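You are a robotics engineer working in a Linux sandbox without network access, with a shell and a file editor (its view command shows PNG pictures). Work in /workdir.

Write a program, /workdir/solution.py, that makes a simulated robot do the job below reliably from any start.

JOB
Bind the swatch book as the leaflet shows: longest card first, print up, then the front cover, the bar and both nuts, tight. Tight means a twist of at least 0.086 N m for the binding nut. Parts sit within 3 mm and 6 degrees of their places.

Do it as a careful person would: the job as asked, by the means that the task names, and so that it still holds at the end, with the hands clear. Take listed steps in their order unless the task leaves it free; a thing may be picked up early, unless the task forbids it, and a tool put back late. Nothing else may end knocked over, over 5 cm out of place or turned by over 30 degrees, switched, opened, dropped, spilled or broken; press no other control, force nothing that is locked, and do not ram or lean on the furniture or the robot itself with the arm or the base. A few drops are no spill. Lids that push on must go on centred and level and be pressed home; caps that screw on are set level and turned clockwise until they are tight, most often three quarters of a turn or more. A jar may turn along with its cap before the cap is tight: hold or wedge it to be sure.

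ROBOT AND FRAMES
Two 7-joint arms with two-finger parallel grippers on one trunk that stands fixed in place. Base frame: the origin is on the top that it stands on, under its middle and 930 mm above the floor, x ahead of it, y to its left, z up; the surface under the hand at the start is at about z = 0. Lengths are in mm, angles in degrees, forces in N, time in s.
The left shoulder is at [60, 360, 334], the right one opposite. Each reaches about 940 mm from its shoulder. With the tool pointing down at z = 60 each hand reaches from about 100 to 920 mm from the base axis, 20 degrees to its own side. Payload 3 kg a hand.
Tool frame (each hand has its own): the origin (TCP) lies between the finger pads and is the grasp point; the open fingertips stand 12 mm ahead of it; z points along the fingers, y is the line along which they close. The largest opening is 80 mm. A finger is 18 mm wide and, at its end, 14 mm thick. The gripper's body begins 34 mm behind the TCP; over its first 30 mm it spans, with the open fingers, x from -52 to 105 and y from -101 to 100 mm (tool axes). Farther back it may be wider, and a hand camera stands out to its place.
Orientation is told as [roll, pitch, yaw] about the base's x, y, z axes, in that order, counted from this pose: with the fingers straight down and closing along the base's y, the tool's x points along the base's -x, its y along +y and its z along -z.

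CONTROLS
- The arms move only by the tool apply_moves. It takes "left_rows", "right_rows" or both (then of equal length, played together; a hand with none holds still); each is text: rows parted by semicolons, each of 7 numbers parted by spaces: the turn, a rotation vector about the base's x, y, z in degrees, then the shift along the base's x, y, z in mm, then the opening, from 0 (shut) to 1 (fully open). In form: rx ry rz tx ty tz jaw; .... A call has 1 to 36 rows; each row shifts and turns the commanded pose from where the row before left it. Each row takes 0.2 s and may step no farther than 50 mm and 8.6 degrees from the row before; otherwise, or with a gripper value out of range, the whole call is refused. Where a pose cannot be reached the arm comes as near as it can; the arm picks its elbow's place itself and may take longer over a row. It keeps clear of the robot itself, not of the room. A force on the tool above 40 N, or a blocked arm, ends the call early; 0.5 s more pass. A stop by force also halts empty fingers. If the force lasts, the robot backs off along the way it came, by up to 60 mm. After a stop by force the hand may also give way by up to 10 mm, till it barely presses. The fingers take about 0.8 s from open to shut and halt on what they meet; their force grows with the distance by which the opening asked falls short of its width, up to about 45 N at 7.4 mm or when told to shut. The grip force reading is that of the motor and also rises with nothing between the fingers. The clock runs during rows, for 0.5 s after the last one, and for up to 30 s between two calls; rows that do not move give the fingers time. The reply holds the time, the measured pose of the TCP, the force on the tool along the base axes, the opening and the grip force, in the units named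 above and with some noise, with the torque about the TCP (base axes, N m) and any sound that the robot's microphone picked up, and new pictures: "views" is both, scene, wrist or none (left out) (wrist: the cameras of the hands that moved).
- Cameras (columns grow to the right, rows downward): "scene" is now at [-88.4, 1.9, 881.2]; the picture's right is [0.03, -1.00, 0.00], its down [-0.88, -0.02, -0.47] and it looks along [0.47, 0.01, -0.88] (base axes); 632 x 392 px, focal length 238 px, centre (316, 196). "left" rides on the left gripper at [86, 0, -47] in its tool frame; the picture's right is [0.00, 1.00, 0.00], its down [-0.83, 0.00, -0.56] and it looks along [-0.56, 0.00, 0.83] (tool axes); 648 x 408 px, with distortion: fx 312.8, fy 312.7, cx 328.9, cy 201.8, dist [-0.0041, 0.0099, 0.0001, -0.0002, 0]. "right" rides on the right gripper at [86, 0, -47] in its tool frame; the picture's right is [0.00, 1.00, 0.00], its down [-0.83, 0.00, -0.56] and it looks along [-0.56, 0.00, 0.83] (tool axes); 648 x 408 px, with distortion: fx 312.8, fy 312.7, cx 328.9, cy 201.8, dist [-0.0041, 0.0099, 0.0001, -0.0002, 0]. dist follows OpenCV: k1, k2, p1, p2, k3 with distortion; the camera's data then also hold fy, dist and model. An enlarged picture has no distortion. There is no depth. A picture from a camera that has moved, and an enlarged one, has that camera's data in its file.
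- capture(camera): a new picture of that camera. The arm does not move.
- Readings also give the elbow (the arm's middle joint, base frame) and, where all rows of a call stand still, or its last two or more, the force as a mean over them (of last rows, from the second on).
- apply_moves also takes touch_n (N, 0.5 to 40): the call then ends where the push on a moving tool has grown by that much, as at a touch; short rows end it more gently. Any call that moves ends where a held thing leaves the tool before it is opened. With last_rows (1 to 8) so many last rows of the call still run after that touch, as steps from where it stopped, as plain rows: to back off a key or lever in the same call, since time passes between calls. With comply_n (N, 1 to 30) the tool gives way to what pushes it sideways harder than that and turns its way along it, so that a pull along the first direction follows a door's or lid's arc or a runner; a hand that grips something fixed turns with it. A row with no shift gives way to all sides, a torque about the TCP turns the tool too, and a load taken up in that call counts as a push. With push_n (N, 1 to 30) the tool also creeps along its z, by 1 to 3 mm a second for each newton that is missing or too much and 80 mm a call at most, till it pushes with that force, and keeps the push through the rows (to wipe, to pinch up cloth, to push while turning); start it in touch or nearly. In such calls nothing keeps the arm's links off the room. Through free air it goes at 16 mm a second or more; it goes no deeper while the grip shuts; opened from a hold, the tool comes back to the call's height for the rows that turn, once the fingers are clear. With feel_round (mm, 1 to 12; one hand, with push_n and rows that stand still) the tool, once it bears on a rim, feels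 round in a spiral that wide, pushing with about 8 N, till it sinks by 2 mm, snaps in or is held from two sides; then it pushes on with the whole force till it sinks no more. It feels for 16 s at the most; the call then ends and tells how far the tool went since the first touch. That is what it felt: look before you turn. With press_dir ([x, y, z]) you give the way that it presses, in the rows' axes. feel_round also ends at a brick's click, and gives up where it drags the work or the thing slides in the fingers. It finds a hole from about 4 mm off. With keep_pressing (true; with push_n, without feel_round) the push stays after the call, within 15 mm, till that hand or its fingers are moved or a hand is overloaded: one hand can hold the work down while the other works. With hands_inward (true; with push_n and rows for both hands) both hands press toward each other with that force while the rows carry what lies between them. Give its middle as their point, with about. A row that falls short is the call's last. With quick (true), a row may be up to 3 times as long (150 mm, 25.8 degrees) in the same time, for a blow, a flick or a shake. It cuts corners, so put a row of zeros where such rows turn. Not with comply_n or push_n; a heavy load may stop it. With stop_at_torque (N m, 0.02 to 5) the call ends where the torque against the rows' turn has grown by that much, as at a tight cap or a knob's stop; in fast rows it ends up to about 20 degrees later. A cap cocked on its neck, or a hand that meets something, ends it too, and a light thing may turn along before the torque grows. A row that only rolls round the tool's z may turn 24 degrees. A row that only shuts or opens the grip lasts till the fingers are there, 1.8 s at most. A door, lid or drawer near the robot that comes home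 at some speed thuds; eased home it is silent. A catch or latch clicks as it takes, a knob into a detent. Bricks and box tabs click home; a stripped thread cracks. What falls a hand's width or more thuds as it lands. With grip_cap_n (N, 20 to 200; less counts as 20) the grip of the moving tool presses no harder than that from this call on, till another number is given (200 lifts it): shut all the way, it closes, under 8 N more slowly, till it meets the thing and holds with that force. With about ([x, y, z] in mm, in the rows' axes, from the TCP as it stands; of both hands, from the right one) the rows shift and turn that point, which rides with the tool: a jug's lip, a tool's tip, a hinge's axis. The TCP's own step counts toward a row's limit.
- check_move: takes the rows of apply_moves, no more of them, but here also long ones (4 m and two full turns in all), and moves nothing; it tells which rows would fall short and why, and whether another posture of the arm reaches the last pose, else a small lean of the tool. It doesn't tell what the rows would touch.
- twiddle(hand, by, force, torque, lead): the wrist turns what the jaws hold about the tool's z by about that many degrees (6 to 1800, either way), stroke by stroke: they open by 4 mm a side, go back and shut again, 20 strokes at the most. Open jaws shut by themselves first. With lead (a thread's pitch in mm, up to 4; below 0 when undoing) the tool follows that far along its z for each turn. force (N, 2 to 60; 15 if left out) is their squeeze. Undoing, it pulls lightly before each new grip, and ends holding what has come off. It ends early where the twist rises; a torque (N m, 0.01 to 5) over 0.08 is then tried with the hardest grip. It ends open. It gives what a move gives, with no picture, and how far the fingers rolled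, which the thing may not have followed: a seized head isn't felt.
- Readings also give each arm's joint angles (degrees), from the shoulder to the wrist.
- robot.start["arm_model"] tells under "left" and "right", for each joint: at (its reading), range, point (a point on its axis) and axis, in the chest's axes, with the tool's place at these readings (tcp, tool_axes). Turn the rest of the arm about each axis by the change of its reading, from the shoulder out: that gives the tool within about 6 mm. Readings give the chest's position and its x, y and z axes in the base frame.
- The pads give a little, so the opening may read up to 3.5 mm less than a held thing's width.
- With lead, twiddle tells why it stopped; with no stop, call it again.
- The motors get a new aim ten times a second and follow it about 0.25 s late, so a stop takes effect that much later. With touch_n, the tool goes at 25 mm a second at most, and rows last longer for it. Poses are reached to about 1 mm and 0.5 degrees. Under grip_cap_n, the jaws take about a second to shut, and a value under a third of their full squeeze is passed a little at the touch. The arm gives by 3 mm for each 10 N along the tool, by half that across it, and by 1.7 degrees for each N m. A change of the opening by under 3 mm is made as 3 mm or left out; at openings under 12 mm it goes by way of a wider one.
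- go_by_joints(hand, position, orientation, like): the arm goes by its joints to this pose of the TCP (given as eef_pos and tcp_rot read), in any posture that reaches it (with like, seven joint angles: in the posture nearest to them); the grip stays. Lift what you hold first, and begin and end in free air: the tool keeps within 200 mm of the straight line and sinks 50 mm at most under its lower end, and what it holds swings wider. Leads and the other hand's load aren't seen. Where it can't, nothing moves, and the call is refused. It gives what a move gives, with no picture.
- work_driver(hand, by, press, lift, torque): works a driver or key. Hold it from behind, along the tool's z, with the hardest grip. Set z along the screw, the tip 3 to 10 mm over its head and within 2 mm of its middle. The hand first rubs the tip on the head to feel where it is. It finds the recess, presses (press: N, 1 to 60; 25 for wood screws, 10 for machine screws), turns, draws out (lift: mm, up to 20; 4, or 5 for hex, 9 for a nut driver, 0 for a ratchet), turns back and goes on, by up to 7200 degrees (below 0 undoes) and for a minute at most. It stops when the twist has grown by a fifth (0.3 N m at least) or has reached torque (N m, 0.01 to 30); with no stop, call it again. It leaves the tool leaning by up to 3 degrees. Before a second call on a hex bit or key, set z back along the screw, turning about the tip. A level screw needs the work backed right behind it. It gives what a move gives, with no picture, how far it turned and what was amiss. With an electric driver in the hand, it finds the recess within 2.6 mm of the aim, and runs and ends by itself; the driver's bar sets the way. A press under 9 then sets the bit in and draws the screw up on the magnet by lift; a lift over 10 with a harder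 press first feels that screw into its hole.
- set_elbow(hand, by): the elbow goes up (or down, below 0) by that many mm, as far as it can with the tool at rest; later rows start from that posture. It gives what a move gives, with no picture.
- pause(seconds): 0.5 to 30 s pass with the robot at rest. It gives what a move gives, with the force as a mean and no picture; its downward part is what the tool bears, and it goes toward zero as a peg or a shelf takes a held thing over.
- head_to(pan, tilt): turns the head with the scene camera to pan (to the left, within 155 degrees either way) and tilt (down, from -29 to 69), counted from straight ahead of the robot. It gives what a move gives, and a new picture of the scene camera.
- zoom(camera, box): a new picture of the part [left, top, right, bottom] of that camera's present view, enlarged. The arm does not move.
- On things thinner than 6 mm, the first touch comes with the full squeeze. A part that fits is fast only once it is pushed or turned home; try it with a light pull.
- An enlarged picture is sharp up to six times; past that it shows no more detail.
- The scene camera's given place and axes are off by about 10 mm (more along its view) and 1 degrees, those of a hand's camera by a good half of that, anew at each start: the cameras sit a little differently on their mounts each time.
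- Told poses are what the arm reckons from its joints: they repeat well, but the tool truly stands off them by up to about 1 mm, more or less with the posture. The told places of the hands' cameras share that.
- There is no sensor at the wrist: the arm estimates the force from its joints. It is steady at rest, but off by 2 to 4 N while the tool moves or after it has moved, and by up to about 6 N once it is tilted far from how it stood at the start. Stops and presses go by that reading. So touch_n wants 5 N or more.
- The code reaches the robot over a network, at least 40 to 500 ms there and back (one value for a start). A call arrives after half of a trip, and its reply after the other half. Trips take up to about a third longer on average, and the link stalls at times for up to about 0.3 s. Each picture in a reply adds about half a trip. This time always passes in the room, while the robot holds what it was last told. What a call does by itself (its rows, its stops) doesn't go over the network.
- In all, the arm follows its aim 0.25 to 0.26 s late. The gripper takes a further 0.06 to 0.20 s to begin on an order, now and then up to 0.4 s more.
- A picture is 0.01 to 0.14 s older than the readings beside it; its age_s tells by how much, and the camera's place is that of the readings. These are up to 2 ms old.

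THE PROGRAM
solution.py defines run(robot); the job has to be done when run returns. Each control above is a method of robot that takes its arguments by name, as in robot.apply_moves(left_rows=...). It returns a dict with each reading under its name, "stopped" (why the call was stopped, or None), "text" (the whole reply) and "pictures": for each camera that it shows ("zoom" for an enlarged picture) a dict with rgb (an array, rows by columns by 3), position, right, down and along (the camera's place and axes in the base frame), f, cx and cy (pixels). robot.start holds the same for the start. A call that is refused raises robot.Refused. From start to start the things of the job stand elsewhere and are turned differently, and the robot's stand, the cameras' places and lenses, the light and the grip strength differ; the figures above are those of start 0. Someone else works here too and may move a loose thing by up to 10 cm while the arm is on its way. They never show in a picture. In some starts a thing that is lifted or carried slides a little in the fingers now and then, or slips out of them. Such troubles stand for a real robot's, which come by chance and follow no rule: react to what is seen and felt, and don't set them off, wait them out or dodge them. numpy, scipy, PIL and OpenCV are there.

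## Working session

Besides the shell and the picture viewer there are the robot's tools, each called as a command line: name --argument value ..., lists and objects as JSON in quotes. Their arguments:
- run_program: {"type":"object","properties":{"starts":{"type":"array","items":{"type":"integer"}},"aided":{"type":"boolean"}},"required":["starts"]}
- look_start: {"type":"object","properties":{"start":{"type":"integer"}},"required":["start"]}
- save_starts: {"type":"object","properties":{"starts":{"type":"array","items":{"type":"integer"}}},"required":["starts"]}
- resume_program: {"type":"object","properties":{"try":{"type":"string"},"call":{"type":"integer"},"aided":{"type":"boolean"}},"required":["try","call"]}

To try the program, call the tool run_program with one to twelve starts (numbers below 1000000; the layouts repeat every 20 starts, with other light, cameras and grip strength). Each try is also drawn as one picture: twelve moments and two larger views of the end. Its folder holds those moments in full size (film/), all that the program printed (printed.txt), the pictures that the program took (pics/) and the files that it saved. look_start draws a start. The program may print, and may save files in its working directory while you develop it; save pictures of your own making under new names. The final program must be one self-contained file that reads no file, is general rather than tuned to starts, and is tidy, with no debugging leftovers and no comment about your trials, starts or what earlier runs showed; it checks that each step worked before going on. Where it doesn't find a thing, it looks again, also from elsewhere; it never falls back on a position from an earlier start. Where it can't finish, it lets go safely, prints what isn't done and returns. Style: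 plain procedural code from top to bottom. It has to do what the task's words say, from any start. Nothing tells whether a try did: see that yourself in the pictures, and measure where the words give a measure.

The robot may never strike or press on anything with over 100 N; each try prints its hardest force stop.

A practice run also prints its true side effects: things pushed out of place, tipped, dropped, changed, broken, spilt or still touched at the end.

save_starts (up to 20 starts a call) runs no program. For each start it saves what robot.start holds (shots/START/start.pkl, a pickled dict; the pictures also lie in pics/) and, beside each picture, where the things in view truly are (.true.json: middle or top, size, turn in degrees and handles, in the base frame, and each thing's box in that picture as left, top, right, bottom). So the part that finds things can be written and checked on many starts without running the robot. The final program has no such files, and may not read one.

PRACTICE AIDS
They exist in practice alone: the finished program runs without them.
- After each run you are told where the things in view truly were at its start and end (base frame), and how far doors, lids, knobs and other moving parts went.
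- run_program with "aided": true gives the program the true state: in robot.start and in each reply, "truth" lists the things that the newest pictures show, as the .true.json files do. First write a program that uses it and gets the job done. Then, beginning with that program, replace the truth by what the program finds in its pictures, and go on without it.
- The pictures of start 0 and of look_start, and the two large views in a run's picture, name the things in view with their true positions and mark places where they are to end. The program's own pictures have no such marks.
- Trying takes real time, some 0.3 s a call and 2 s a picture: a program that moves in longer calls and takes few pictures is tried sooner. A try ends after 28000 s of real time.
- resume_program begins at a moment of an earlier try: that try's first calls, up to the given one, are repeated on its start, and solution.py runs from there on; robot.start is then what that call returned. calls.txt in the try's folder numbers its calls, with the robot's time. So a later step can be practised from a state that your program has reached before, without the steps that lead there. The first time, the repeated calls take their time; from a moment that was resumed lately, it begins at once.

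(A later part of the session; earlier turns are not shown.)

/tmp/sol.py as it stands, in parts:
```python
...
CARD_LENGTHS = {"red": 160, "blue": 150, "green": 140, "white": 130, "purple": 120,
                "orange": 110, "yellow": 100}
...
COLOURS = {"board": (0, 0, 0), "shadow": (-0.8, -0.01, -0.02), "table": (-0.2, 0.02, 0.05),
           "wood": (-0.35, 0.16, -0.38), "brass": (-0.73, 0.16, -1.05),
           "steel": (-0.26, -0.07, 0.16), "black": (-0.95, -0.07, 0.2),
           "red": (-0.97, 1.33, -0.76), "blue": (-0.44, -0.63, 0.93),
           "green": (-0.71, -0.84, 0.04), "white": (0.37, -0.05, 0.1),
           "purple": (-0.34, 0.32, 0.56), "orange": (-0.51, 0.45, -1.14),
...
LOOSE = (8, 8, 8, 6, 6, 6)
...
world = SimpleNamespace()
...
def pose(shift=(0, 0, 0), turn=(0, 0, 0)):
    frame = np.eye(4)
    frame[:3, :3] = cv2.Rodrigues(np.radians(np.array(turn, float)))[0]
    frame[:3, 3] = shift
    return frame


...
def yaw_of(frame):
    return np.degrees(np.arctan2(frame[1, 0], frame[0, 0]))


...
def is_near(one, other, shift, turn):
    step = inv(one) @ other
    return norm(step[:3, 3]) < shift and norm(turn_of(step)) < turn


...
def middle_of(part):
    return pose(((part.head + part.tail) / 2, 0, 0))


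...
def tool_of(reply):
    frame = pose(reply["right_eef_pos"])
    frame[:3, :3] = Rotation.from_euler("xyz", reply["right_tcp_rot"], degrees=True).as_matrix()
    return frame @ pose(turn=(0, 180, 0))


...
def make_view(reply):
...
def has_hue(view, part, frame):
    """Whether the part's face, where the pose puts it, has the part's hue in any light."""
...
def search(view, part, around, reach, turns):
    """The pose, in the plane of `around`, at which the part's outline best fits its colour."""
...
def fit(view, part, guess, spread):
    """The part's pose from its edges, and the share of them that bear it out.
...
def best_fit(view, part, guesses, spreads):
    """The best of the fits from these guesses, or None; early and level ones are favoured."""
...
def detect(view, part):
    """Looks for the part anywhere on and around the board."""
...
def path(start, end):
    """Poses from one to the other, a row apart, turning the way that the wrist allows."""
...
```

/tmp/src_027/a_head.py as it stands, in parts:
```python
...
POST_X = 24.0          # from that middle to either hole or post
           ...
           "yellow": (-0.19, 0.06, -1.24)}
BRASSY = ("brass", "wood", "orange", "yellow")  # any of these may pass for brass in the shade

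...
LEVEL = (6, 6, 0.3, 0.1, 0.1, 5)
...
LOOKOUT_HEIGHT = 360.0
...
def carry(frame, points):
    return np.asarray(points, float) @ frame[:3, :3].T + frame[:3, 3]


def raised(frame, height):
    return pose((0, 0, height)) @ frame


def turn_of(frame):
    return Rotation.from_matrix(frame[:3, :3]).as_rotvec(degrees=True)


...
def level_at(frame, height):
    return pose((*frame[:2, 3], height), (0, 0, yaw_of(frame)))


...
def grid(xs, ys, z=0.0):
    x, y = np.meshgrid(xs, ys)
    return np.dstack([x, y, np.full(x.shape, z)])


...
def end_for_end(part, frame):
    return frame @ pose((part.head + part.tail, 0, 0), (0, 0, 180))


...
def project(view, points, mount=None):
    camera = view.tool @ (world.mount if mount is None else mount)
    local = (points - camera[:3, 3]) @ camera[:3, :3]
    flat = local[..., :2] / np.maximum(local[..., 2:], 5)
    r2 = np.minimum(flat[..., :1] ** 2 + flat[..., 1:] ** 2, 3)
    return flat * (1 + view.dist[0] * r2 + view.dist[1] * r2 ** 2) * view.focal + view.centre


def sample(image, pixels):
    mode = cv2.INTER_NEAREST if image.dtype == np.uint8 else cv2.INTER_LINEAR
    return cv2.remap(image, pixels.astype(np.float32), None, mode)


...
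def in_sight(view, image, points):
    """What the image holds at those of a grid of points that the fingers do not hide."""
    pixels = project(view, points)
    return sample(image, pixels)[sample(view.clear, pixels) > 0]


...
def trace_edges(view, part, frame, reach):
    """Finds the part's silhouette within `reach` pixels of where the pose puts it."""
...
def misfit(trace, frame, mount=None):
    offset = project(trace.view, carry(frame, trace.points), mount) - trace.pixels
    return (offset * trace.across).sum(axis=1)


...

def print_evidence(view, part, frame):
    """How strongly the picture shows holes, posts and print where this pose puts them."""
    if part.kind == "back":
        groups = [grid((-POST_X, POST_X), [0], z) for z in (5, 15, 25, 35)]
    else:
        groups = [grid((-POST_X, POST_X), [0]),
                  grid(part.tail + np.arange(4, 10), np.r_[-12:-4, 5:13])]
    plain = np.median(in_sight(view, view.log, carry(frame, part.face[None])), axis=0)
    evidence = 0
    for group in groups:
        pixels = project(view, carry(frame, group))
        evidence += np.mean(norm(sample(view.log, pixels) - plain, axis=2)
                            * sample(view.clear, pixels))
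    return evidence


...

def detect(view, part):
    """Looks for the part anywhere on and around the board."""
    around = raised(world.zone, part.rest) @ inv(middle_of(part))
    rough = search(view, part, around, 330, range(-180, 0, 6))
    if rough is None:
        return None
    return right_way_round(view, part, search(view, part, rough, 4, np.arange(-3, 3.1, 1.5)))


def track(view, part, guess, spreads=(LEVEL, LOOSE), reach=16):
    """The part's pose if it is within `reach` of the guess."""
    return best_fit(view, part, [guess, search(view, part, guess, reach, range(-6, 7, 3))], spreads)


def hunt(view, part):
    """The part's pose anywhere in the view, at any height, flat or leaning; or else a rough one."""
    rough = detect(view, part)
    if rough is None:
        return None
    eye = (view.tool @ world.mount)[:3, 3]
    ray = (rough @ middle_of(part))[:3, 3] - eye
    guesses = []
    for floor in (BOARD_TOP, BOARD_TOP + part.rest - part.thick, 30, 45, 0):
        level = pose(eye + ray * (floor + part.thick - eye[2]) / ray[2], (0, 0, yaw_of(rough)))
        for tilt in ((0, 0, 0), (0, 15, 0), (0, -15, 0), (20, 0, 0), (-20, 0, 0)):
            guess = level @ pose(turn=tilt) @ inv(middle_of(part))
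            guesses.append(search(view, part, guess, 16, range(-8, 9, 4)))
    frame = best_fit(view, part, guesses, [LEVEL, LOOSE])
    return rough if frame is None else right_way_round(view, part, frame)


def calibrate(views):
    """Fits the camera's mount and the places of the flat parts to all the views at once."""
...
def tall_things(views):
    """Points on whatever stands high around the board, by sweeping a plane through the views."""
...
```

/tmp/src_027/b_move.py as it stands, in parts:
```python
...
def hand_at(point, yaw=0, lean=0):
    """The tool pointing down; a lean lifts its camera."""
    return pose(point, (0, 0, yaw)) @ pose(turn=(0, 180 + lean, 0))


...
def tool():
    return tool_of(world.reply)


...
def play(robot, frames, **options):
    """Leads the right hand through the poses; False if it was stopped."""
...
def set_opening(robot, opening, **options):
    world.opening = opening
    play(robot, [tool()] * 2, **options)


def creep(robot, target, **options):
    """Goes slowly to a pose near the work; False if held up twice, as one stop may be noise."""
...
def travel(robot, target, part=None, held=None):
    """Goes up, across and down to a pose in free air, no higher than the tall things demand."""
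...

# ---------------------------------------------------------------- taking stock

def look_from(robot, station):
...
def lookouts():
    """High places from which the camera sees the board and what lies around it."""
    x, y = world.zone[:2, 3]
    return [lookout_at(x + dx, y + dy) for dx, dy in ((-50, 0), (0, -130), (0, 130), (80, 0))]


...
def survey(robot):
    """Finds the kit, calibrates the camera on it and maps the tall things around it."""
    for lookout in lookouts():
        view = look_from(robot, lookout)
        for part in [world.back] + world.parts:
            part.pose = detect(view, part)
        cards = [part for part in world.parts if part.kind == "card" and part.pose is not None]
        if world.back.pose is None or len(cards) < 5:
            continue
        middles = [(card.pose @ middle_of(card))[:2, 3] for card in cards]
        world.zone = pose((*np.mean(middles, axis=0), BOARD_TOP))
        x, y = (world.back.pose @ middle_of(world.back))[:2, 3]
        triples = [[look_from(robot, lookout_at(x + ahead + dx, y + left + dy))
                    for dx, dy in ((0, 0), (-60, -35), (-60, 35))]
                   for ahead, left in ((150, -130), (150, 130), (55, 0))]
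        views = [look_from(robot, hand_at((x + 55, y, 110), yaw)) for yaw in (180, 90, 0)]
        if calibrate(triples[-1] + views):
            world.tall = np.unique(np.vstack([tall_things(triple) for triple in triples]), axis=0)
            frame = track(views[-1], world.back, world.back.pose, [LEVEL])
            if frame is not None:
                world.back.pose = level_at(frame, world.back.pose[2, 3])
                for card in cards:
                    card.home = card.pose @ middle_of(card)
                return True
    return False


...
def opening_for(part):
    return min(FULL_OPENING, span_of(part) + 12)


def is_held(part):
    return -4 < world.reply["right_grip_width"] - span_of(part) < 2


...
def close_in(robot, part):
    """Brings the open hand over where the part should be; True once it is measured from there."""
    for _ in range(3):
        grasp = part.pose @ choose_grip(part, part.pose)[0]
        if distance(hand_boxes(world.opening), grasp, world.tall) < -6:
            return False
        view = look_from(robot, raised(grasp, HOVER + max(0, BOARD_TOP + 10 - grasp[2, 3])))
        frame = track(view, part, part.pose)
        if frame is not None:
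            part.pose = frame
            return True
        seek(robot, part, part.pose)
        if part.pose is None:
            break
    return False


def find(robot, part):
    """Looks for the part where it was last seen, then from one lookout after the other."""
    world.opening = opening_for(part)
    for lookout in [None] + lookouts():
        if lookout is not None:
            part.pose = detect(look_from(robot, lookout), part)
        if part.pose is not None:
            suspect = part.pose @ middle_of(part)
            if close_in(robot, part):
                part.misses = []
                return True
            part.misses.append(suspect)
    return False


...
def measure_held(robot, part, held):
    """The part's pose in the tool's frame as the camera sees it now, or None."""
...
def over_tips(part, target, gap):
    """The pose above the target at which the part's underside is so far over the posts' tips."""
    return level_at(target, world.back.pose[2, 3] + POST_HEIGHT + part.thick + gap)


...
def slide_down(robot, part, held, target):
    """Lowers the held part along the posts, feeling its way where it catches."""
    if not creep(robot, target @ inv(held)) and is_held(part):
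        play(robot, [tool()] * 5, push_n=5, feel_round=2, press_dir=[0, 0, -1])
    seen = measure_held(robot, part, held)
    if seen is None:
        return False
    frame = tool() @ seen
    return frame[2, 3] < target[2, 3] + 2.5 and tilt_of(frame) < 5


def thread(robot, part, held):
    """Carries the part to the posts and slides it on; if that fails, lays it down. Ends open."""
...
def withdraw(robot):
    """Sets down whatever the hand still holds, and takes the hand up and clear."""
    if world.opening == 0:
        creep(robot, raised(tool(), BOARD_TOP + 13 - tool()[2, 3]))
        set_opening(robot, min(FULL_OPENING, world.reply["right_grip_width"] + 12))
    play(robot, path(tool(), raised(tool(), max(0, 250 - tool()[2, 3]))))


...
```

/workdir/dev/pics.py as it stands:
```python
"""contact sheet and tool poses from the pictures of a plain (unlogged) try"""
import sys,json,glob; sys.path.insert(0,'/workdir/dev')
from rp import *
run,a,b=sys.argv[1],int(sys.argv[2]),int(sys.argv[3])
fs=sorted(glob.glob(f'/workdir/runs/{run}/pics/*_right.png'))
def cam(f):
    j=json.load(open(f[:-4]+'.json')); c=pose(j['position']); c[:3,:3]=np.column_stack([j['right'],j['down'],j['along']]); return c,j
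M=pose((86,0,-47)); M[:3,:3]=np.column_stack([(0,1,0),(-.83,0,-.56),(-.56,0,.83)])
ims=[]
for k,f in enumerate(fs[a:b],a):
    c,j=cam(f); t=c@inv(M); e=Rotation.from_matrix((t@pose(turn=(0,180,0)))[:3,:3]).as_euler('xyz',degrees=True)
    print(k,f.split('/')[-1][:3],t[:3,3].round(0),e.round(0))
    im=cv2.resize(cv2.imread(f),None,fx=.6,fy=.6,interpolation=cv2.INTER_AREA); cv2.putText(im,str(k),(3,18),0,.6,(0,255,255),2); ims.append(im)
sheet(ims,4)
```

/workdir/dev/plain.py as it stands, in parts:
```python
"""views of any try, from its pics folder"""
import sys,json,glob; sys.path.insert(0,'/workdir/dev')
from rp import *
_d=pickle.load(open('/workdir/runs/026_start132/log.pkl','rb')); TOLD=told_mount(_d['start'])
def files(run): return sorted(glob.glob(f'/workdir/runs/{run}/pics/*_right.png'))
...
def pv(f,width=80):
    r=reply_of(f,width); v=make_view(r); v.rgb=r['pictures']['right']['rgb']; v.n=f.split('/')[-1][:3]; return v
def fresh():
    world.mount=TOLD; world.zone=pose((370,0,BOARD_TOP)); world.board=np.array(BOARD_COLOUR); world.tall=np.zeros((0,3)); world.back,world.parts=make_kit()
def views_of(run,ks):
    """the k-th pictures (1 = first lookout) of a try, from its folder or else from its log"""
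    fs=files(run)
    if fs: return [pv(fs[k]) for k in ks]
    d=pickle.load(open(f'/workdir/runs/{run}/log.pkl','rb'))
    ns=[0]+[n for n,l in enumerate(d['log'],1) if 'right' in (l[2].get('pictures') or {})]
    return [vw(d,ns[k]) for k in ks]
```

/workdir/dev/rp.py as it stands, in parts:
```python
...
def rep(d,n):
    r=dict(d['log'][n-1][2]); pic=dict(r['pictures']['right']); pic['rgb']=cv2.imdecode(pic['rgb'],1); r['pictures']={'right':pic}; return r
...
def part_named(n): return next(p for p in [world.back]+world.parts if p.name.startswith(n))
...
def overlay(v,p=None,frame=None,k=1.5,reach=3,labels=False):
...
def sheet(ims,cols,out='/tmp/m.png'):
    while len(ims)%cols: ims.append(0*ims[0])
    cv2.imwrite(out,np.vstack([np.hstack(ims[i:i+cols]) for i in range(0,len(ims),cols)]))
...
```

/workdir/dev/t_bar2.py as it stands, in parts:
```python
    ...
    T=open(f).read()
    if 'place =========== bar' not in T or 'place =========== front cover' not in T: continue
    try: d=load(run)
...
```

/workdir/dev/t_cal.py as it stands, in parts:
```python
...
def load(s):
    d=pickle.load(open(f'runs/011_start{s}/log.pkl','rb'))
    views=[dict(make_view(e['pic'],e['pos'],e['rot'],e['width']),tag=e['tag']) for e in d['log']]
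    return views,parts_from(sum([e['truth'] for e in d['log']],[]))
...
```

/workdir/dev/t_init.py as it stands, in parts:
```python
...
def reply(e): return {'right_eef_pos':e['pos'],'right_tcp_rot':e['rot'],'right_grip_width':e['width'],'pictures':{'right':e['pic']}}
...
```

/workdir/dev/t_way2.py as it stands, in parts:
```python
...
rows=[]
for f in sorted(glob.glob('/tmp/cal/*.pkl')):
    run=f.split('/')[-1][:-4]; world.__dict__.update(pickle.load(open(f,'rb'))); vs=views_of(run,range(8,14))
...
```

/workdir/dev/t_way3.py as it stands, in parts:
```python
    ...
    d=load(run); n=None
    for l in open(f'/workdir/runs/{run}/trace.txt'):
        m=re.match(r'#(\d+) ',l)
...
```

```bash
cd /workdir; export OMP_NUM_THREADS=1; cat > dev/t_black.py <<'E'
import sys; sys.path.insert(0,'/workdir/dev')
from plain import *
def names(tones,extra):
    shades = list(enumerate(np.array(list(COLOURS.values()), float)))
    shades += [(number, 0.55 * tone + (0.1, 0, 0)) for number, tone in shades if list(COLOURS)[number] in CARD_LENGTHS and norm(tone[1:]) > 0.5]
    shades += [(list(COLOURS).index('black'),np.array(e)) for e in extra]
    weight = np.float32([0.35, 1, 1]); centres = np.float32([tone for _, tone in shades]) * weight
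    nearest = ((tones * weight) @ centres.T - (centres ** 2).sum(axis=1) / 2).argmax(axis=2)
    return np.uint8([number for number, _ in shades])[nearest]
V={'none':[],'a':[(-1.3,0.03,0.05)],'b':[(-1.4,0.03,0.05)]}
E={k:[] for k in V}
for f in sorted(glob.glob('/tmp/cal/*.pkl')):
    run=f.split('/')[-1][:-4]; world.__dict__.update(pickle.load(open(f,'rb'))); vs=views_of(run,[1,8,13])
    for v in vs:
      for k in V:
        v.labels=names(v.tones,V[k]); e=[]
        for p in (world.back,part_named('front')):
            if v is vs[2]: r=search(v,p,p.pose@pose((7,5,0)),30,range(-6,7,3)) if p is world.back else p.pose
            else: r=detect(v,p)
            e.append(99 if r is None else norm((r@middle_of(p)-p.pose@middle_of(p))[:2,3]))
        E[k].append(e+[run,v.n])
for k in V:
    for j in range(2):
        a=np.array([x[j] for x in E[k]]); print(k,j,np.percentile(a,[50,90,97,100]),[(x[2],x[3],round(x[j])) for x in E[k] if x[j]>5][:8])
E
timeout 570 python3 dev/t_black.py 2>&1 | cut -c1-330
```

```text
none 0 [ 1.1   1.4   2.55 31.  ] [('027_start152', '004', 16), ('027_start152', '034', 31)]
none 1 [0.55 1.4  2.63 3.29] []
a 0 [1.07 2.55 2.55 2.69] []
a 1 [0.54 1.36 2.44 4.44] []
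b 0 [1.07 2.55 2.55 2.55] []
b 1 [0.54 1.44 2.24 3.29] []
```

```bash
cd /workdir; python3 - <<'E'
def sub(p, old, new):
    s=open(p).read(); assert s.count(old)==1, old; open(p,'w').write(s.replace(old,new))
A='/workdir/src/a_head.py'; B='/workdir/src/b_move.py'
sub(A,'''BRASSY = (''','''SHADED_BLACK = (-1.4, 0.03, 0.05)
BRASSY = (''')
sub(A,'''               if list(COLOURS)[number] in CARD_LENGTHS and norm(tone[1:]) > 0.5]
''','''               if list(COLOURS)[number] in CARD_LENGTHS and norm(tone[1:]) > 0.5]
    shades.append((list(COLOURS).index("black"), SHADED_BLACK))
''')
s=open(A).read()
a=s.index('def print_evidence'); b=s.index('def detect(')
s=s[:a]+'''def print_evidence(view, card, frame):
    """How strongly the picture shows holes and print where this pose puts them."""
    face = in_sight(view, view.log, carry(frame, card.face[None]))
    if len(face) == 0:
        return 0
    evidence = 0
    for spots in grid((-POST_X, POST_X), [0]), grid(card.tail + np.r_[4:10], np.r_[-12:-4, 5:13]):
        pixels = project(view, carry(frame, spots))
        evidence += np.mean(norm(sample(view.log, pixels) - np.median(face, axis=0), axis=2)
                            * sample(view.clear, pixels))
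    return evidence


def right_way_round(views, part, frame):
    """A card's pose or its end-for-end twin, whichever the pictures bear out."""
    if frame is None or part.kind != "card":
        return frame
    return max(frame, end_for_end(part, frame),
               key=lambda way: sum(print_evidence(view, part, way) for view in views))


def lacks_holes(view, part, frame):
    """Whether a card shows no holes where this pose puts them in plain sight."""
    trace = trace_edges(view, part, frame, 3)
    hits = trace.groups[abs(misfit(trace, frame)) < 0.9]
    return part.kind == "card" and (trace.sought == 2).sum() > 15 and (hits == 2).sum() < 4


def shows_posts(views, frame):
    """Whether the pictures show brass where this pose of the back cover puts the posts' feet."""
    feet = carry(frame, np.vstack([grid((-POST_X, POST_X), [0], z) for z in (3, 6, 9, 12)]))
    tones = np.vstack([in_sight(view, view.tones, feet) for view in views])
    return (tones[:, 2] < -0.25).sum() > 0.65 * max(8, len(tones))


'''+s[b:]
open(A,'w').write(s)
sub(A,'return right_way_round(view, part, search(view, part, rough, 4, np.arange(-3, 3.1, 1.5)))','return right_way_round([view], part, search(view, part, rough, 4, np.arange(-3, 3.1, 1.5)))')
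sub(A,'else right_way_round(view, part, frame)','else right_way_round([view], part, frame)')
sub(B,'''        if calibrate(triples[-1] + views):
            world.tall = np.unique(np.vstack([tall_things(triple) for triple in triples]), axis=0)
            frame = track(views[-1], world.back, world.back.pose, [LEVEL])
            if frame is not None:
                world.back.pose = level_at(frame, world.back.pose[2, 3])
                for card in cards:
                    card.home = card.pose @ middle_of(card)
                return True
    return False
''','''        if not calibrate(triples[-1] + views):
            continue
        world.tall = np.unique(np.vstack([tall_things(triple) for triple in triples]), axis=0)
        for card in cards:
            card.pose = right_way_round(triples[-1], card, card.pose)
            card.home = card.pose @ middle_of(card)
        for way in world.back.pose, end_for_end(world.back, world.back.pose):
            frame = track(views[-1], world.back, way, [LEVEL])
            if frame is not None and shows_posts(views, frame):
                world.back.pose = level_at(frame, way[2, 3])
                return True
    return False
''')
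sub(B,'''        frame = track(view, part, part.pose)
        if frame is not None:
            part.pose = frame
            return True
''','''        frame = track(view, part, part.pose)
        if frame is not None and not lacks_holes(view, part, frame):
            part.pose = frame
            return True
''')
sub(B,'''# ---------------------------------------------------------------- taking stock
''','''def unwind_wrist(robot):
    """Leads the empty hand back to its first posture if the wrist has flipped over.

    A flipped wrist can rise only while the fingers swing outward.
    """
    if abs(world.reply["right_joint angles"][4]) < 130:
        return
    x, y = tool()[:2, 3]
    play(robot, path(tool(), pose((x, y, 220), (0, -28, 0)) @ pose(turn=turn_of(tool()))))
    world.reply = robot.go_by_joints(hand="right", position=[x, y, LOOKOUT_HEIGHT],
                                     orientation=[0, 0, 0], like=robot.start["right_joint angles"])


# ---------------------------------------------------------------- taking stock
''')
sub(B,'''    world.opening = opening_for(part)
    for lookout in [None] + lookouts():
''','''    world.opening = opening_for(part)
    unwind_wrist(robot)
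    for lookout in [None] + lookouts():
''')
sub(B,'''    play(robot, path(tool(), raised(tool(), max(0, 250 - tool()[2, 3]))))
''','''    unwind_wrist(robot)
    play(robot, path(tool(), raised(tool(), max(0, 250 - tool()[2, 3]))))
''')
E
awk 'length>100' src/*.py
cat src/a_head.py src/b_move.py > solution.py; cat >> solution.py <<'E'


def run(robot):
    np.set_printoptions(precision=1, suppress=True)
    world.reply = robot.start; world.opening = 0; world.tall = np.zeros((0, 3))
    def show(tag):
        r = world.reply
        print(tag, r['time_s'], r['right_eef_pos'], r['right_tcp_rot'], r['right_joint angles'], r['right_grip_width'], r['stopped'], [k[:30] for k in r if 'reach' in k])
    show('start')
    play(robot, path(tool(), hand_at((482, -207, 27), 0))); set_opening(robot, 60); show('open')
    travel(robot, hand_at((435, -207, 150), 0, 15)); show('seek')
    robot.start['right_joint angles'] = [4.9, -10.7, 5.1, 133.3, 1.1, 57.3, 9.3]
    world.reply = robot.pause(seconds=0.5)
    unwind_wrist(robot); show('unwound')
    play(robot, path(tool(), hand_at((470, -206, 150), 0))); show('back')
E
```

```text
(no output)
```

resume_program --try "027_start152" --call 73

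```text
start 152: the program ran to its end; ended at 178 s after 7 calls; force stops 0; side effects: none; picture: runs/032_start152/film.png
truly, at the start (base frame, mm): back cover middle [325.0, -95.0, 34.0], turned -90.0 degrees; red sample card middle [435.0, -207.0, 21.0], turned -90.0 degrees; blue sample card middle [310.0, 95.0, 21.0], turned -90.0 degrees; green sample card middle [305.0, -285.0, 21.0], turned -90.0 degrees; white sample card middle [450.0, 17.0, 21.0], turned -90.0 degrees; purple sample card middle [295.0, 17.0, 21.0], turned -90.0 degrees; orange sample card middle [460.0, -285.0, 21.0], turned -90.0 degrees; yellow sample card middle [465.0, 95.0, 21.0], turned -90.0 degrees; front cover middle [280.0, -207.0, 21.0], turned -90.0 degrees; binding bar middle [450.0, -95.0, 15.0], turned 0.0 degrees; binding nut middle [505.0, -67.0, 17.0], turned -90.0 degrees; binding nut middle [505.0, -123.0, 17.0], turned -90.0 degrees; swatch book leaflet middle [680.0, -124.0, 133.0], turned -93.0 degrees; sponge middle [510.0, -410.0, 16.0]; outsize tag pack middle [390.0, -400.0, 18.0], turned 174.0 degrees; printed sheet middle [555.0, 409.0, 113.0], its own corners [[751.0, 216.0, 113.0], [658.0, 664.0, 113.0], [359.0, 602.0, 113.0], [452.0, 154.0, 113.0]], 100% lying open
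truly, at the end (base frame, mm): back cover middle [326.0, -95.0, 34.0], turned -90.0 degrees; red sample card middle [430.0, -207.0, 21.0], turned -90.0 degrees; blue sample card middle [310.0, 95.0, 21.0], turned -90.0 degrees; green sample card middle [305.0, -285.0, 21.0], turned -90.0 degrees; white sample card middle [450.0, 17.0, 21.0], turned -90.0 degrees; purple sample card middle [295.0, 17.0, 21.0], turned -90.0 degrees; orange sample card middle [460.0, -285.0, 21.0], turned -90.0 degrees; yellow sample card middle [465.0, 95.0, 21.0], turned -90.0 degrees; front cover middle [280.0, -207.0, 21.0], turned -90.0 degrees; binding bar middle [450.0, -95.0, 15.0], turned 0.0 degrees; binding nut middle [505.0, -67.0, 17.0], turned -90.0 degrees; binding nut middle [505.0, -123.0, 17.0], turned -90.0 degrees; beige work board middle [375.0, -95.0, 10.0], turned -90.0 degrees; swatch book leaflet middle [680.0, -124.0, 133.0], turned -93.0 degrees; sponge middle [510.0, -410.0, 16.0]; outsize tag pack middle [390.0, -400.0, 18.0], turned 174.0 degrees
start 166.6 [468.1, -205.4, 62.3] [-0.1, -0.6, 1.8] [9.9, 34.9, 15.2, 113.7, 163.4, -32.8, -145.4] 47.5 None ['right hand out of reach, appro']
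open 168.4 [482.0, -207.2, 26.5] [0.0, -0.1, -0.2] [6.8, 41.7, 18.8, 109.7, 156.3, -32.2, -138.4] 60.5 None []
seek 169.3 [480.4, -207.3, 47.3] [0.4, -0.3, -0.1] [9.8, 38.1, 13.9, 110.6, 164.5, -32.6, -145.9] 60.5 None ['right hand out of reach, appro']
unwound 176.2 [480.1, -207.7, 359.7] [0.1, 0.1, 0.0] [7.6, -19.0, 11.4, 134.4, 4.2, 64.3, 16.5] 60.5 None []
back 178.1 [470.0, -206.1, 149.3] [0.0, -0.1, 0.1] [7.1, 0.9, 13.4, 149.4, -0.5, 29.6, 20.9] 60.5 None []
```

```bash
cd /workdir; export OMP_NUM_THREADS=1; python3 dev/pics.py 027_start155 14 143 | tr -d '[]' | awk '{printf "%s:%d,%d,%d/%d,%d,%d  ", $1,$3,$4,$5,$6,$7,$8; if (NR%6==0) print ""}'
cat > /tmp/v.py <<'E'
import sys; sys.path.insert(0,'/workdir/dev')
from plain import *
bad=0
for f in sorted(glob.glob('/tmp/cal/*.pkl')):
    run=f.split('/')[-1][:-4]; world.__dict__.update(pickle.load(open(f,'rb'))); vs=views_of(run,range(8,14)); r=[]
    for way in world.back.pose,end_for_end(world.back,world.back.pose):
        fr=track(vs[-1],world.back,way,[LEVEL]); r.append((abs(yaw_of(way))<90, fr is not None and bool(shows_posts(vs[3:],fr))))
    ok=all(a==b for a,b in r) and all(abs(yaw_of(right_way_round(vs[:3],p,end_for_end(p,p.pose))))<10 for p in world.parts if p.kind=='card')
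    bad+=not ok
    if not ok: print(run,r)
print('bad',bad)
E
python3 /tmp/v.py
```

```text
14:490,-207,91/0,0,0  15:489,-207,28/0,0,0  16:488,-208,53/0,0,1  17:437,-208,151/0,15,0  18:489,-208,90/0,0,0  19:489,-206,27/0,0,1  
20:384,-94,76/0,0,0  21:383,-95,59/0,0,0  22:383,-95,29/0,-1,0  23:384,-95,92/0,0,0  24:359,96,91/0,0,0  25:359,95,27/0,0,0  
26:384,-94,75/0,0,0  27:383,-95,58/0,0,0  28:384,-94,32/0,0,0  29:384,-95,95/0,0,0  30:351,-285,91/0,20,1  31:349,-285,26/0,20,0  
32:385,-95,75/0,20,0  33:384,-95,59/0,20,0  34:384,-95,36/0,20,0  35:384,-94,99/0,0,0  36:488,17,90/0,0,0  37:489,17,26/0,0,0  
38:384,-94,75/0,0,0  39:384,-95,58/0,0,0  40:383,-94,37/0,0,0  41:384,-94,101/0,0,1  42:328,17,91/0,0,0  43:329,17,27/0,0,0  
44:383,-94,75/0,0,0  45:384,-94,75/0,2,0  46:384,-94,57/0,2,0  47:383,-94,40/0,4,0  48:383,-94,104/0,0,0  49:490,-284,91/0,0,0  
50:489,-285,27/0,0,0  51:384,-94,75/0,0,0  52:384,-94,58/0,0,0  53:384,-94,42/0,0,0  54:383,-94,108/0,0,0  55:424,95,91/0,20,-180  
56:423,95,26/0,20,-179  57:409,18,75/0,19,-180  58:452,17,150/0,15,0  59:476,17,90/0,0,0  60:475,17,26/0,0,0  61:384,-94,76/0,0,0  
62:383,-94,57/0,0,1  63:383,-94,47/0,0,1  64:384,-94,110/0,0,0  65:305,-207,91/0,20,0  66:299,-207,27/0,20,0  67:383,-94,75/0,20,0  
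68:385,-95,53/0,20,0  69:384,-94,52/0,20,0  70:383,-94,113/0,-1,0  71:449,-107,90/0,10,-4  72:449,-108,25/0,10,-4  73:373,-95,82/0,10,90  
74:372,-95,65/0,10,91  75:374,-95,54/0,10,91  76:373,-94,82/0,10,91  77:372,-95,66/0,10,90  78:373,-94,53/0,10,90  79:373,-94,82/0,10,90  
80:373,-95,65/0,10,90  81:373,-94,54/0,10,90  82:373,-94,82/0,10,90  83:372,-95,64/0,10,90  84:373,-95,54/0,10,89  85:373,-95,81/0,10,90  
86:373,-95,65/0,10,90  87:374,-94,52/0,10,90  88:374,-95,81/0,10,89  89:373,-95,65/0,10,89  90:372,-95,52/0,10,90  91:448,-106,81/0,10,-6  
92:449,-108,152/0,15,0  93:448,-108,89/0,10,-4  94:448,-108,25/0,10,-4  95:373,-94,82/0,10,90  96:373,-95,65/0,10,90  97:373,-95,54/0,10,90  
98:373,-94,82/0,10,90  99:372,-94,65/0,10,90  100:373,-95,54/0,10,90  101:373,-95,82/0,10,90  102:373,-94,65/0,10,90  103:373,-95,54/0,10,90  
104:373,-94,82/0,10,90  105:373,-95,65/0,10,90  106:372,-95,54/0,10,90  107:373,-94,82/-1,10,90  108:373,-95,65/0,10,90  109:373,-95,55/0,10,90  
110:373,-94,82/0,10,90  111:373,-95,65/0,10,90  112:373,-95,54/0,10,90  113:448,-106,82/0,10,-4  114:448,-108,151/0,15,0  115:448,-109,89/0,10,-4  
116:448,-107,26/0,10,-4  117:372,-94,83/-1,10,91  118:373,-95,68/0,11,90  119:372,-95,55/0,12,90  120:374,-94,117/0,0,91  121:514,-121,90/0,0,0  
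122:507,-124,26/0,0,0  123:398,-94,83/0,0,0  124:398,-95,67/0,0,0  125:397,-94,132/0,0,0  126:397,-94,132/0,0,1  127:398,-94,131/0,0,0  
128:398,-94,129/0,0,0  129:398,-94,126/0,0,1  130:500,-55,90/0,0,0  131:491,-61,27/0,0,-30  132:348,-94,83/0,0,-29  133:349,-95,67/0,0,-29  
134:349,-94,132/0,0,0  135:349,-94,131/0,0,1  136:349,-95,130/0,0,0  137:348,-95,128/0,0,0  138:350,-95,127/0,0,1  139:398,-94,125/0,0,0  
140:397,-95,127/0,0,0  141:350,-94,126/0,0,0  142:349,-95,126/0,0,0  bad 0
```

```bash
cd /workdir; export OMP_NUM_THREADS=1; cat > /tmp/v.py <<'E'
import sys; sys.path.insert(0,'/workdir/dev')
from plain import *
run='027_start155'; world.__dict__.update(pickle.load(open(f'/tmp/cal/{run}.pkl','rb'))); fs=files(run)
p=part_named('bar'); print(world.back.pose[:3,3], p.pose[:3,3], yaw_of(p.pose))
v=pv(fs[71],80); fr=track(v,p,p.pose); print(fr[:3,3],yaw_of(fr))
v=pv(fs[72],80); fr=track(v,p,fr); held=inv(v.tool)@fr; print(fr[:3,3],turn_of(fr))
def shares(v,fr):
    t=trace_edges(v,p,fr,3); h=t.groups[abs(misfit(t,fr))<.9]; return [(int((h==g).sum()),int((t.sought==g).sum())) for g in range(3)]
ims=[]
for k in (73,74,75,76,77,78,117,118,119):
    v=pv(fs[k],71.5); g=v.tool@held
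    fl,sl=fit(v,p,g,LEVEL); fo,so=fit(v,p,g,LOOSE)
    frame=best_fit(v,p,[g],[LEVEL,LOOSE])
    print(k,'guess',g[:3,3],turn_of(g),shares(v,g),'| level',round(sl,2),fl[:3,3],shares(v,fl),'| loose',round(so,2),fo[:3,3],turn_of(fo),shares(v,fo),has_hue(v,p,g))
    if k in (73,76,117) and frame is not None: held=inv(v.tool)@frame
    if k in (73,75,78,119): ims.append(overlay(v,p,g,k=1.25))
sheet(ims,2)
E
python3 /tmp/v.py
```

```text
[373.75 -95.08  15.  ] [ 448.58 -106.76   19.  ] -94.41442913778866
[ 448.68 -107.72   19.26] -94.40278067451244
[ 449.08 -107.88   19.43] [ -0.    -0.   -94.55]
73 guess [373.45 -94.91  76.28] [0.33 0.03 0.09] [(0, 0), (0, 0), (43, 48)] | level 0.79 [373.51 -94.76  76.28] [(0, 0), (0, 0), (45, 48)] | loose 0.83 [373.66 -94.56  76.15] [1.45 1.17 1.61] [(0, 0), (0, 0), (48, 48)] True
74 guess [372.71 -94.92  59.53] [-0.14  0.13  0.14] [(0, 0), (0, 0), (45, 48)] | level 0.76 [372.7  -94.88  59.5 ] [(0, 0), (0, 0), (46, 48)] | loose 0.83 [372.86 -94.69  59.39] [1.61 1.35 1.76] [(0, 0), (0, 0), (48, 48)] True
75 guess [373.91 -94.32  48.54] [-0.14  0.11  0.16] [(0, 0), (0, 0), (16, 48)] | level 0 [374.09 -94.3   48.97] [(0, 0), (0, 0), (30, 48)] | loose 0 [374.27 -94.34  49.09] [3.6  1.54 2.3 ] [(0, 0), (0, 0), (30, 48)] True
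76 guess [373.21 -93.6   76.06] [-0.12  0.12  0.15] [(0, 0), (0, 0), (19, 48)] | level 0.78 [373.21 -93.51  76.41] [(0, 0), (0, 0), (46, 48)] | loose 0.81 [373.35 -93.43  76.38] [1.44 1.1  1.75] [(0, 0), (0, 0), (47, 48)] True
77 guess [372.57 -94.81  60.09] [-0.19 -0.35  0.52] [(0, 0), (0, 0), (47, 48)] | level 0.81 [372.57 -94.89  60.14] [(0, 0), (0, 0), (47, 48)] | loose 0.83 [372.75 -94.74  60.04] [1.28 0.82 2.01] [(0, 0), (0, 0), (48, 48)] True
78 guess [373.58 -93.81  48.02] [-0.1  -0.14 -0.04] [(0, 0), (0, 0), (28, 48)] | level 0 [373.75 -93.65  48.15] [(0, 0), (0, 0), (31, 48)] | loose 0 [373.68 -93.74  48.3 ] [ 4.23 -0.41  0.45] [(0, 0), (0, 0), (27, 48)] True
117 guess [372.83 -93.54  77.48] [-0.05 -0.48  0.67] [(0, 0), (0, 0), (3, 48)] | level 0 [372.14 -95.99  77.04] [(4, 22), (0, 0), (28, 48)] | loose 0.78 [372.81 -93.88  74.78] [ 0.97 -0.44  0.86] [(23, 24), (0, 0), (42, 48)] True
118 guess [373.26 -94.96  59.49] [-0.23 -0.12 -0.15] [(24, 24), (0, 0), (42, 48)] | level 0.87 [373.34 -94.75  59.31] [(24, 24), (0, 0), (45, 48)] | loose 0.84 [373.41 -94.63  59.15] [0.42 0.32 0.44] [(24, 24), (0, 0), (45, 48)] True
119 guess [372.65 -94.96  46.96] [-0.71 -0.05 -0.13] [(8, 24), (0, 0), (19, 48)] | level 0.48 [372.98 -94.79  46.77] [(12, 24), (0, 0), (23, 48)] | loose 0 [373.46 -94.78  46.91] [-1.01  2.72  3.33] [(13, 23), (0, 0), (25, 48)] True
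```

View /tmp/m.png

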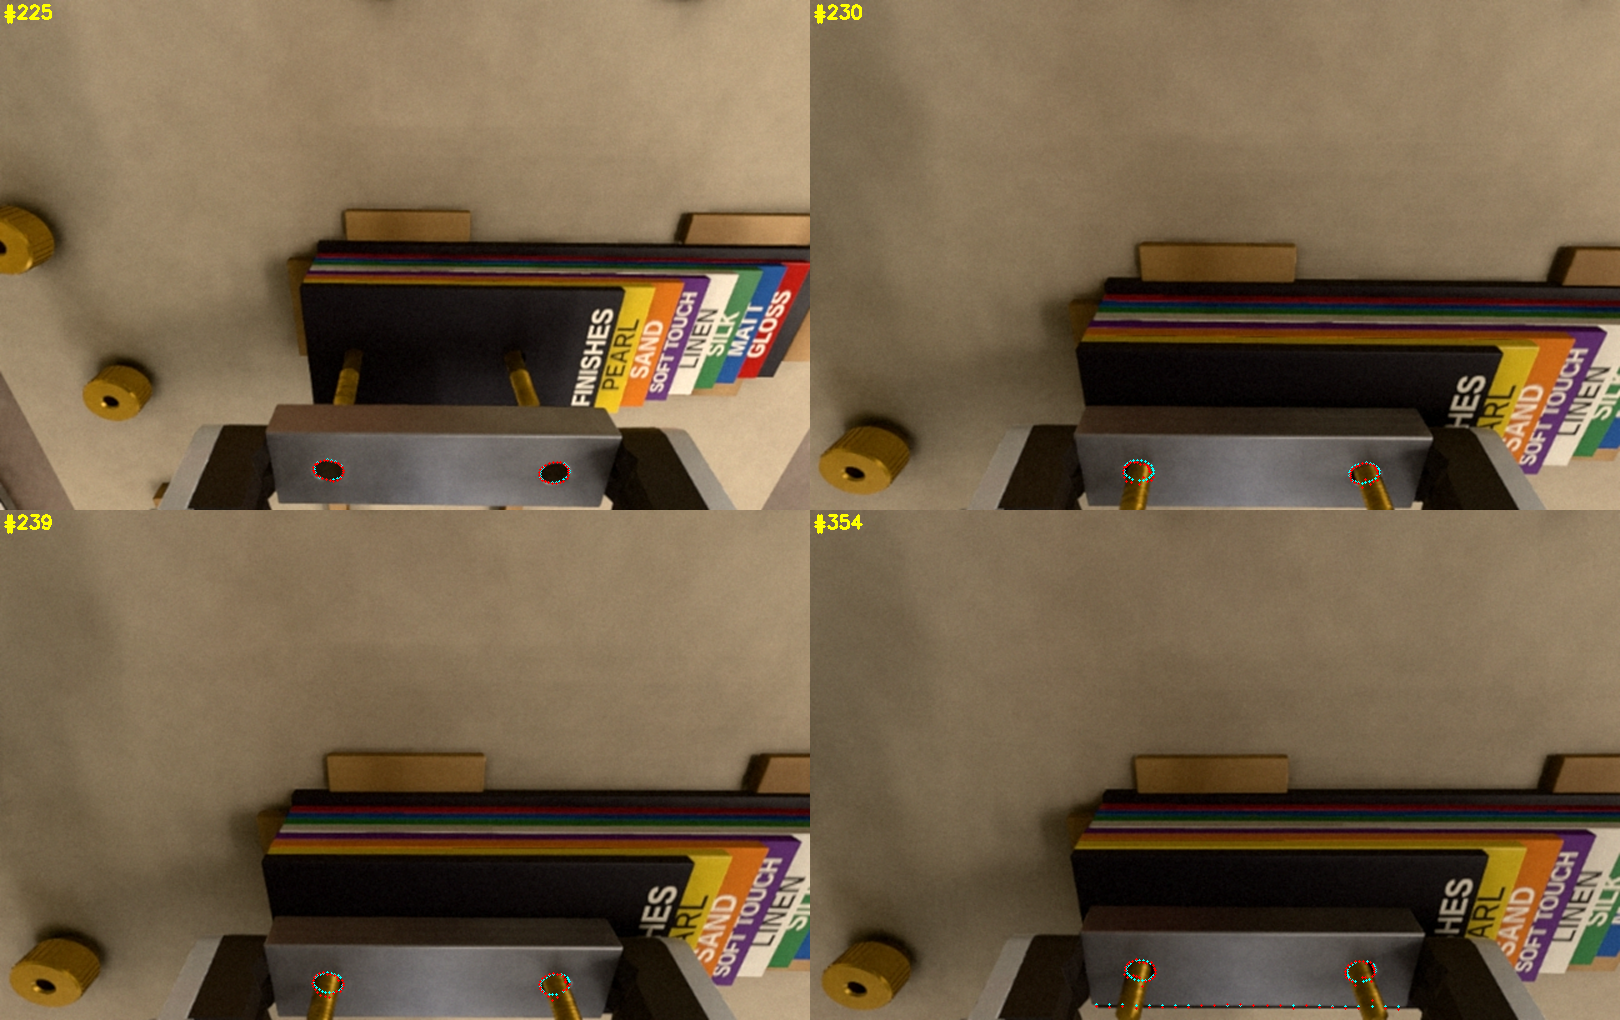

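```bash
cd /workdir; export OMP_NUM_THREADS=1; cat > dev/t_bar3.py <<'E'
"""all logged bar pictures: how the lower near edge agrees with the fitted pose"""
import sys; sys.path.insert(0,'/workdir/dev')
from plain import *
cases=[]
def E(s,r):
    fr=pose(np.array(s.split(),float)); fr[:3,:3]=Rotation.from_euler('xyz',np.array(r.split(),float),degrees=True).as_matrix(); return fr
for run in sorted(os.listdir('/workdir/runs')):
    if run[:3] not in ('018','019','020','021','022','023','026') or not os.path.exists(f'/workdir/runs/{run}/log.pkl'): continue
    d=load(run); n=None; inbar=False
    for l in open(f'/workdir/runs/{run}/trace.txt'):
        m=re.match(r'#(\d+) ',l)
        if m and 'wrist' in l: n=int(m[1])
        if 'place ====' in l: inbar='front cover' in l
        m=re.match(r'\s+track bar \[(.*?)\] \[(.*?)\]',l)
        if m: cases.append((run,n,'track',E(m[1],m[2]),rep(d,n),world.mount,world.zone,world.board))
        m=re.match(r'\s+measure_held \[(.*?)\] \[(.*?)\]',l)
        if m and inbar:
            r=rep(d,n); cases.append((run,n,'held',tool_of(r)@inv(E(m[1],m[2])@pose(turn=(0,180,0))),r,world.mount,world.zone,world.board))
pickle.dump(cases,open('/tmp/bar_cases.pkl','wb')); print(len(cases))
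E
python3 dev/t_bar3.py; cat > /tmp/v.py <<'E'
import sys; sys.path.insert(0,'/workdir/dev')
from plain import *
fresh(); p=part_named('bar')
p.edges=np.vstack([p.edges,[(x,s*11,-8,0,s,0,3,-1,-0.2) for x in np.arange(-34,36,3) for s in (-1,1)]])
S={}
for run,n,kind,fr,r,world.mount,world.zone,world.board in pickle.load(open('/tmp/bar_cases.pkl','rb')):
    v=make_view(r); t=trace_edges(v,p,fr,4); m=misfit(t,fr); g=t.groups==3
    h=v.tool[2,3]-fr[2,3]; key=(kind,'hover' if h>40 else 'close','board' if fr[2,3]<30 else 'seat' if fr[2,3]<51 else 'air')
    S.setdefault(key,[]).append(((t.sought==3).sum(),g.sum(),np.median(m[g]) if g.any() else 9,np.std(m[g]) if g.any() else 9))
for k,a in S.items():
    a=np.array(a,float); print(k,len(a),'sought',a[:,0].min(),'found',np.percentile(a[:,1],[0,50]),'offset',np.percentile(a[:,2],[0,10,50,90,100]),'std',np.percentile(a[:,3],[50,90]))
E
python3 /tmp/v.py
```

```text
162
('track', 'hover', 'board') 36 sought 24.0 found [20. 24.] offset [-2.    0.2   0.51  6.    6.  ] std [1.7  3.53]
('track', 'close', 'board') 35 sought 24.0 found [ 9. 24.] offset [-2.18 -1.91 -1.47  1.33  3.68] std [1.86 2.58]
('held', 'close', 'air') 47 sought 23.0 found [23. 24.] offset [0.75 1.03 1.28 1.55 1.74] std [0.37 0.72]
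('held', 'close', 'seat') 22 sought 23.0 found [23. 24.] offset [0.82 0.93 1.46 1.83 1.93] std [0.26 0.36]
('track', 'hover', 'seat') 22 sought 24.0 found [21. 24.] offset [-4.    0.67  1.12  2.46  5.75] std [3.28 3.75]
```

```bash
cd /workdir; python3 - <<'E'
def sub(p, old, new):
    s=open(p).read(); assert s.count(old)==1, old; open(p,'w').write(s.replace(old,new))
B='/workdir/src/b_move.py'
sub(B,'''    """Lowers the held part along the posts, feeling its way where it catches."""
    if not creep(robot, target @ inv(held)) and is_held(part):
        play(robot, [tool()] * 5, push_n=5, feel_round=2, press_dir=[0, 0, -1])
    seen = measure_held(robot, part, held)
    if seen is None:
        return False
''','''    """Lowers the held part along the posts, feeling its way where it catches.

    Once it is threaded the posts may hide its holes; then it is enough that the hand gets there.
    """
    threaded = (tool() @ held)[2, 3] < over_tips(part, target, -3)[2, 3]
    if not creep(robot, target @ inv(held)) and is_held(part):
        play(robot, [tool()] * 5, push_n=5, feel_round=2, press_dir=[0, 0, -1])
    seen = measure_held(robot, part, held)
    if seen is None:
        return threaded and is_held(part) and is_near(tool() @ held, target, 3, 3)
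''')
E
cat > dev/flips.py <<'E'
# practice only: turns the believed poses of some cards end for end after the survey
_survey = survey
def survey(robot):
    ok = _survey(robot)
    for part in world.parts:
        if part.name in ('red card', 'purple card', 'yellow card', 'front cover'): part.pose = end_for_end(part, part.pose)
    return ok
E
awk 'length>100' src/*.py; ./build.sh dev/flips.py
```

```text
1206 solution.py
```

run_program --starts '[152,155]' --aided true

```text
start 152: the program ran to its end; ended at 800 s after 273 calls; force stops 0; side effects: none; picture: runs/033_start152/film.png
truly, at the start (base frame, mm): back cover middle [325.0, -95.0, 34.0], turned -90.0 degrees; red sample card middle [435.0, -207.0, 21.0], turned -90.0 degrees; blue sample card middle [310.0, 95.0, 21.0], turned -90.0 degrees; green sample card middle [305.0, -285.0, 21.0], turned -90.0 degrees; white sample card middle [450.0, 17.0, 21.0], turned -90.0 degrees; purple sample card middle [295.0, 17.0, 21.0], turned -90.0 degrees; orange sample card middle [460.0, -285.0, 21.0], turned -90.0 degrees; yellow sample card middle [465.0, 95.0, 21.0], turned -90.0 degrees; front cover middle [280.0, -207.0, 21.0], turned -90.0 degrees; binding bar middle [450.0, -95.0, 15.0], turned 0.0 degrees; binding nut middle [505.0, -67.0, 17.0], turned -90.0 degrees; binding nut middle [505.0, -123.0, 17.0], turned -90.0 degrees; swatch book leaflet middle [680.0, -124.0, 133.0], turned -93.0 degrees; sponge middle [510.0, -410.0, 16.0]; outsize tag pack middle [390.0, -400.0, 18.0], turned 174.0 degrees; printed sheet middle [555.0, 409.0, 113.0], its own corners [[751.0, 216.0, 113.0], [658.0, 664.0, 113.0], [359.0, 602.0, 113.0], [452.0, 154.0, 113.0]], 100%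 lying open
truly, at the end (base frame, mm): back cover middle [325.0, -95.0, 34.0], turned -90.0 degrees; red sample card middle [330.0, -95.0, 16.0], turned -90.0 degrees; blue sample card middle [335.0, -95.0, 19.0], turned -90.0 degrees; green sample card middle [340.0, -95.0, 22.0], turned -90.0 degrees; white sample card middle [345.0, -96.0, 25.0], turned -90.0 degrees; purple sample card middle [350.0, -96.0, 28.0], turned -90.0 degrees; orange sample card middle [355.0, -95.0, 31.0], turned -90.0 degrees; yellow sample card middle [360.0, -96.0, 34.0], turned -90.0 degrees; front cover middle [365.0, -96.0, 37.0], turned -90.0 degrees; binding bar middle [372.0, -96.0, 43.0], turned 90.0 degrees; binding nut middle [348.0, -95.0, 53.0], turned -112.0 degrees; binding nut middle [396.0, -95.0, 53.0], turned -124.0 degrees; beige work board middle [375.0, -95.0, 10.0], turned -90.0 degrees; printed sheet middle [555.0, 439.0, 118.0], its own corners [[750.0, 245.0, 118.0], [659.0, 693.0, 118.0], [360.0, 632.0, 118.0], [451.0, 184.0, 118.0]], 100% lying open; printed sheet middle [555.0, 435.0, 118.0], its own corners [[748.0, 240.0, 118.0], [661.0, 689.0, 118.0], [362.0, 631.0, 118.0], [449.0, 182.0, 118.0]], 100% lying open; printed sheet middle [555.0, 432.0, 117.0], its own corners [[750.0, 238.0, 117.0], [659.0, 686.0, 117.0], [360.0, 626.0, 117.0], [451.0, 178.0, 117.0]], 100% lying open
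The book is bound and both nuts are tight.
calls 273 time 799.6

start 155: the program ran to its end; ended at 852 s after 267 calls; force stops 0; side effects: none; picture: runs/033_start155/film.png
truly, at the start (base frame, mm): back cover middle [325.0, -95.0, 34.0], turned -90.0 degrees; red sample card middle [435.0, -207.0, 21.0], turned -90.0 degrees; blue sample card middle [310.0, 95.0, 21.0], turned -90.0 degrees; green sample card middle [305.0, -285.0, 21.0], turned -90.0 degrees; white sample card middle [450.0, 17.0, 21.0], turned -90.0 degrees; purple sample card middle [295.0, 17.0, 21.0], turned -90.0 degrees; orange sample card middle [460.0, -285.0, 21.0], turned -90.0 degrees; yellow sample card middle [465.0, 95.0, 21.0], turned -90.0 degrees; front cover middle [280.0, -207.0, 21.0], turned -90.0 degrees; binding bar middle [447.0, -107.0, 15.0], turned 175.0 degrees; binding nut middle [490.0, -60.0, 17.0], turned -13.0 degrees; binding nut middle [505.0, -123.0, 17.0], turned -90.0 degrees; sponge middle [510.0, -410.0, 16.0]; outsize tag pack middle [390.0, -400.0, 18.0], turned 174.0 degrees; swatch book leaflet middle [675.0, -95.0, 133.0], turned -91.0 degrees; job card middle [670.0, -420.0, 0.0], its own corners [[708.0, -483.0, 0.0], [708.0, -356.0, 0.0], [632.0, -356.0, 0.0], [632.0, -483.0, 0.0]], 100% lying open
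truly, at the end (base frame, mm): back cover middle [325.0, -95.0, 34.0], turned -90.0 degrees; red sample card middle [330.0, -96.0, 16.0], turned -89.0 degrees; blue sample card middle [335.0, -96.0, 19.0], turned -89.0 degrees; green sample card middle [340.0, -95.0, 22.0], turned -89.0 degrees; white sample card middle [345.0, -95.0, 25.0], turned -89.0 degrees; purple sample card middle [350.0, -95.0, 28.0], turned -89.0 degrees; orange sample card middle [355.0, -95.0, 31.0], turned -89.0 degrees; yellow sample card middle [360.0, -95.0, 34.0], turned -89.0 degrees; front cover middle [365.0, -95.0, 37.0], turned -89.0 degrees; binding bar middle [372.0, -95.0, 43.0], turned -90.0 degrees; binding nut middle [348.0, -95.0, 53.0], turned -50.0 degrees; binding nut middle [396.0, -95.0, 53.0], turned -114.0 degrees; beige work board middle [375.0, -95.0, 10.0], turned -90.0 degrees; printed sheet middle [555.0, 439.0, 118.0], its own corners [[750.0, 245.0, 118.0], [659.0, 693.0, 118.0], [360.0, 632.0, 118.0], [451.0, 185.0, 118.0]], 100% lying open; printed sheet middle [555.0, 436.0, 118.0], its own corners [[748.0, 241.0, 118.0], [661.0, 689.0, 118.0], [361.0, 631.0, 118.0], [449.0, 182.0, 118.0]], 100% lying open; printed sheet middle [555.0, 432.0, 117.0], its own corners [[750.0, 238.0, 117.0], [659.0, 686.0, 117.0], [360.0, 626.0, 117.0], [451.0, 178.0, 117.0]], 100% lying open
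The book is bound and both nuts are tight.
calls 267 time 852.1
```

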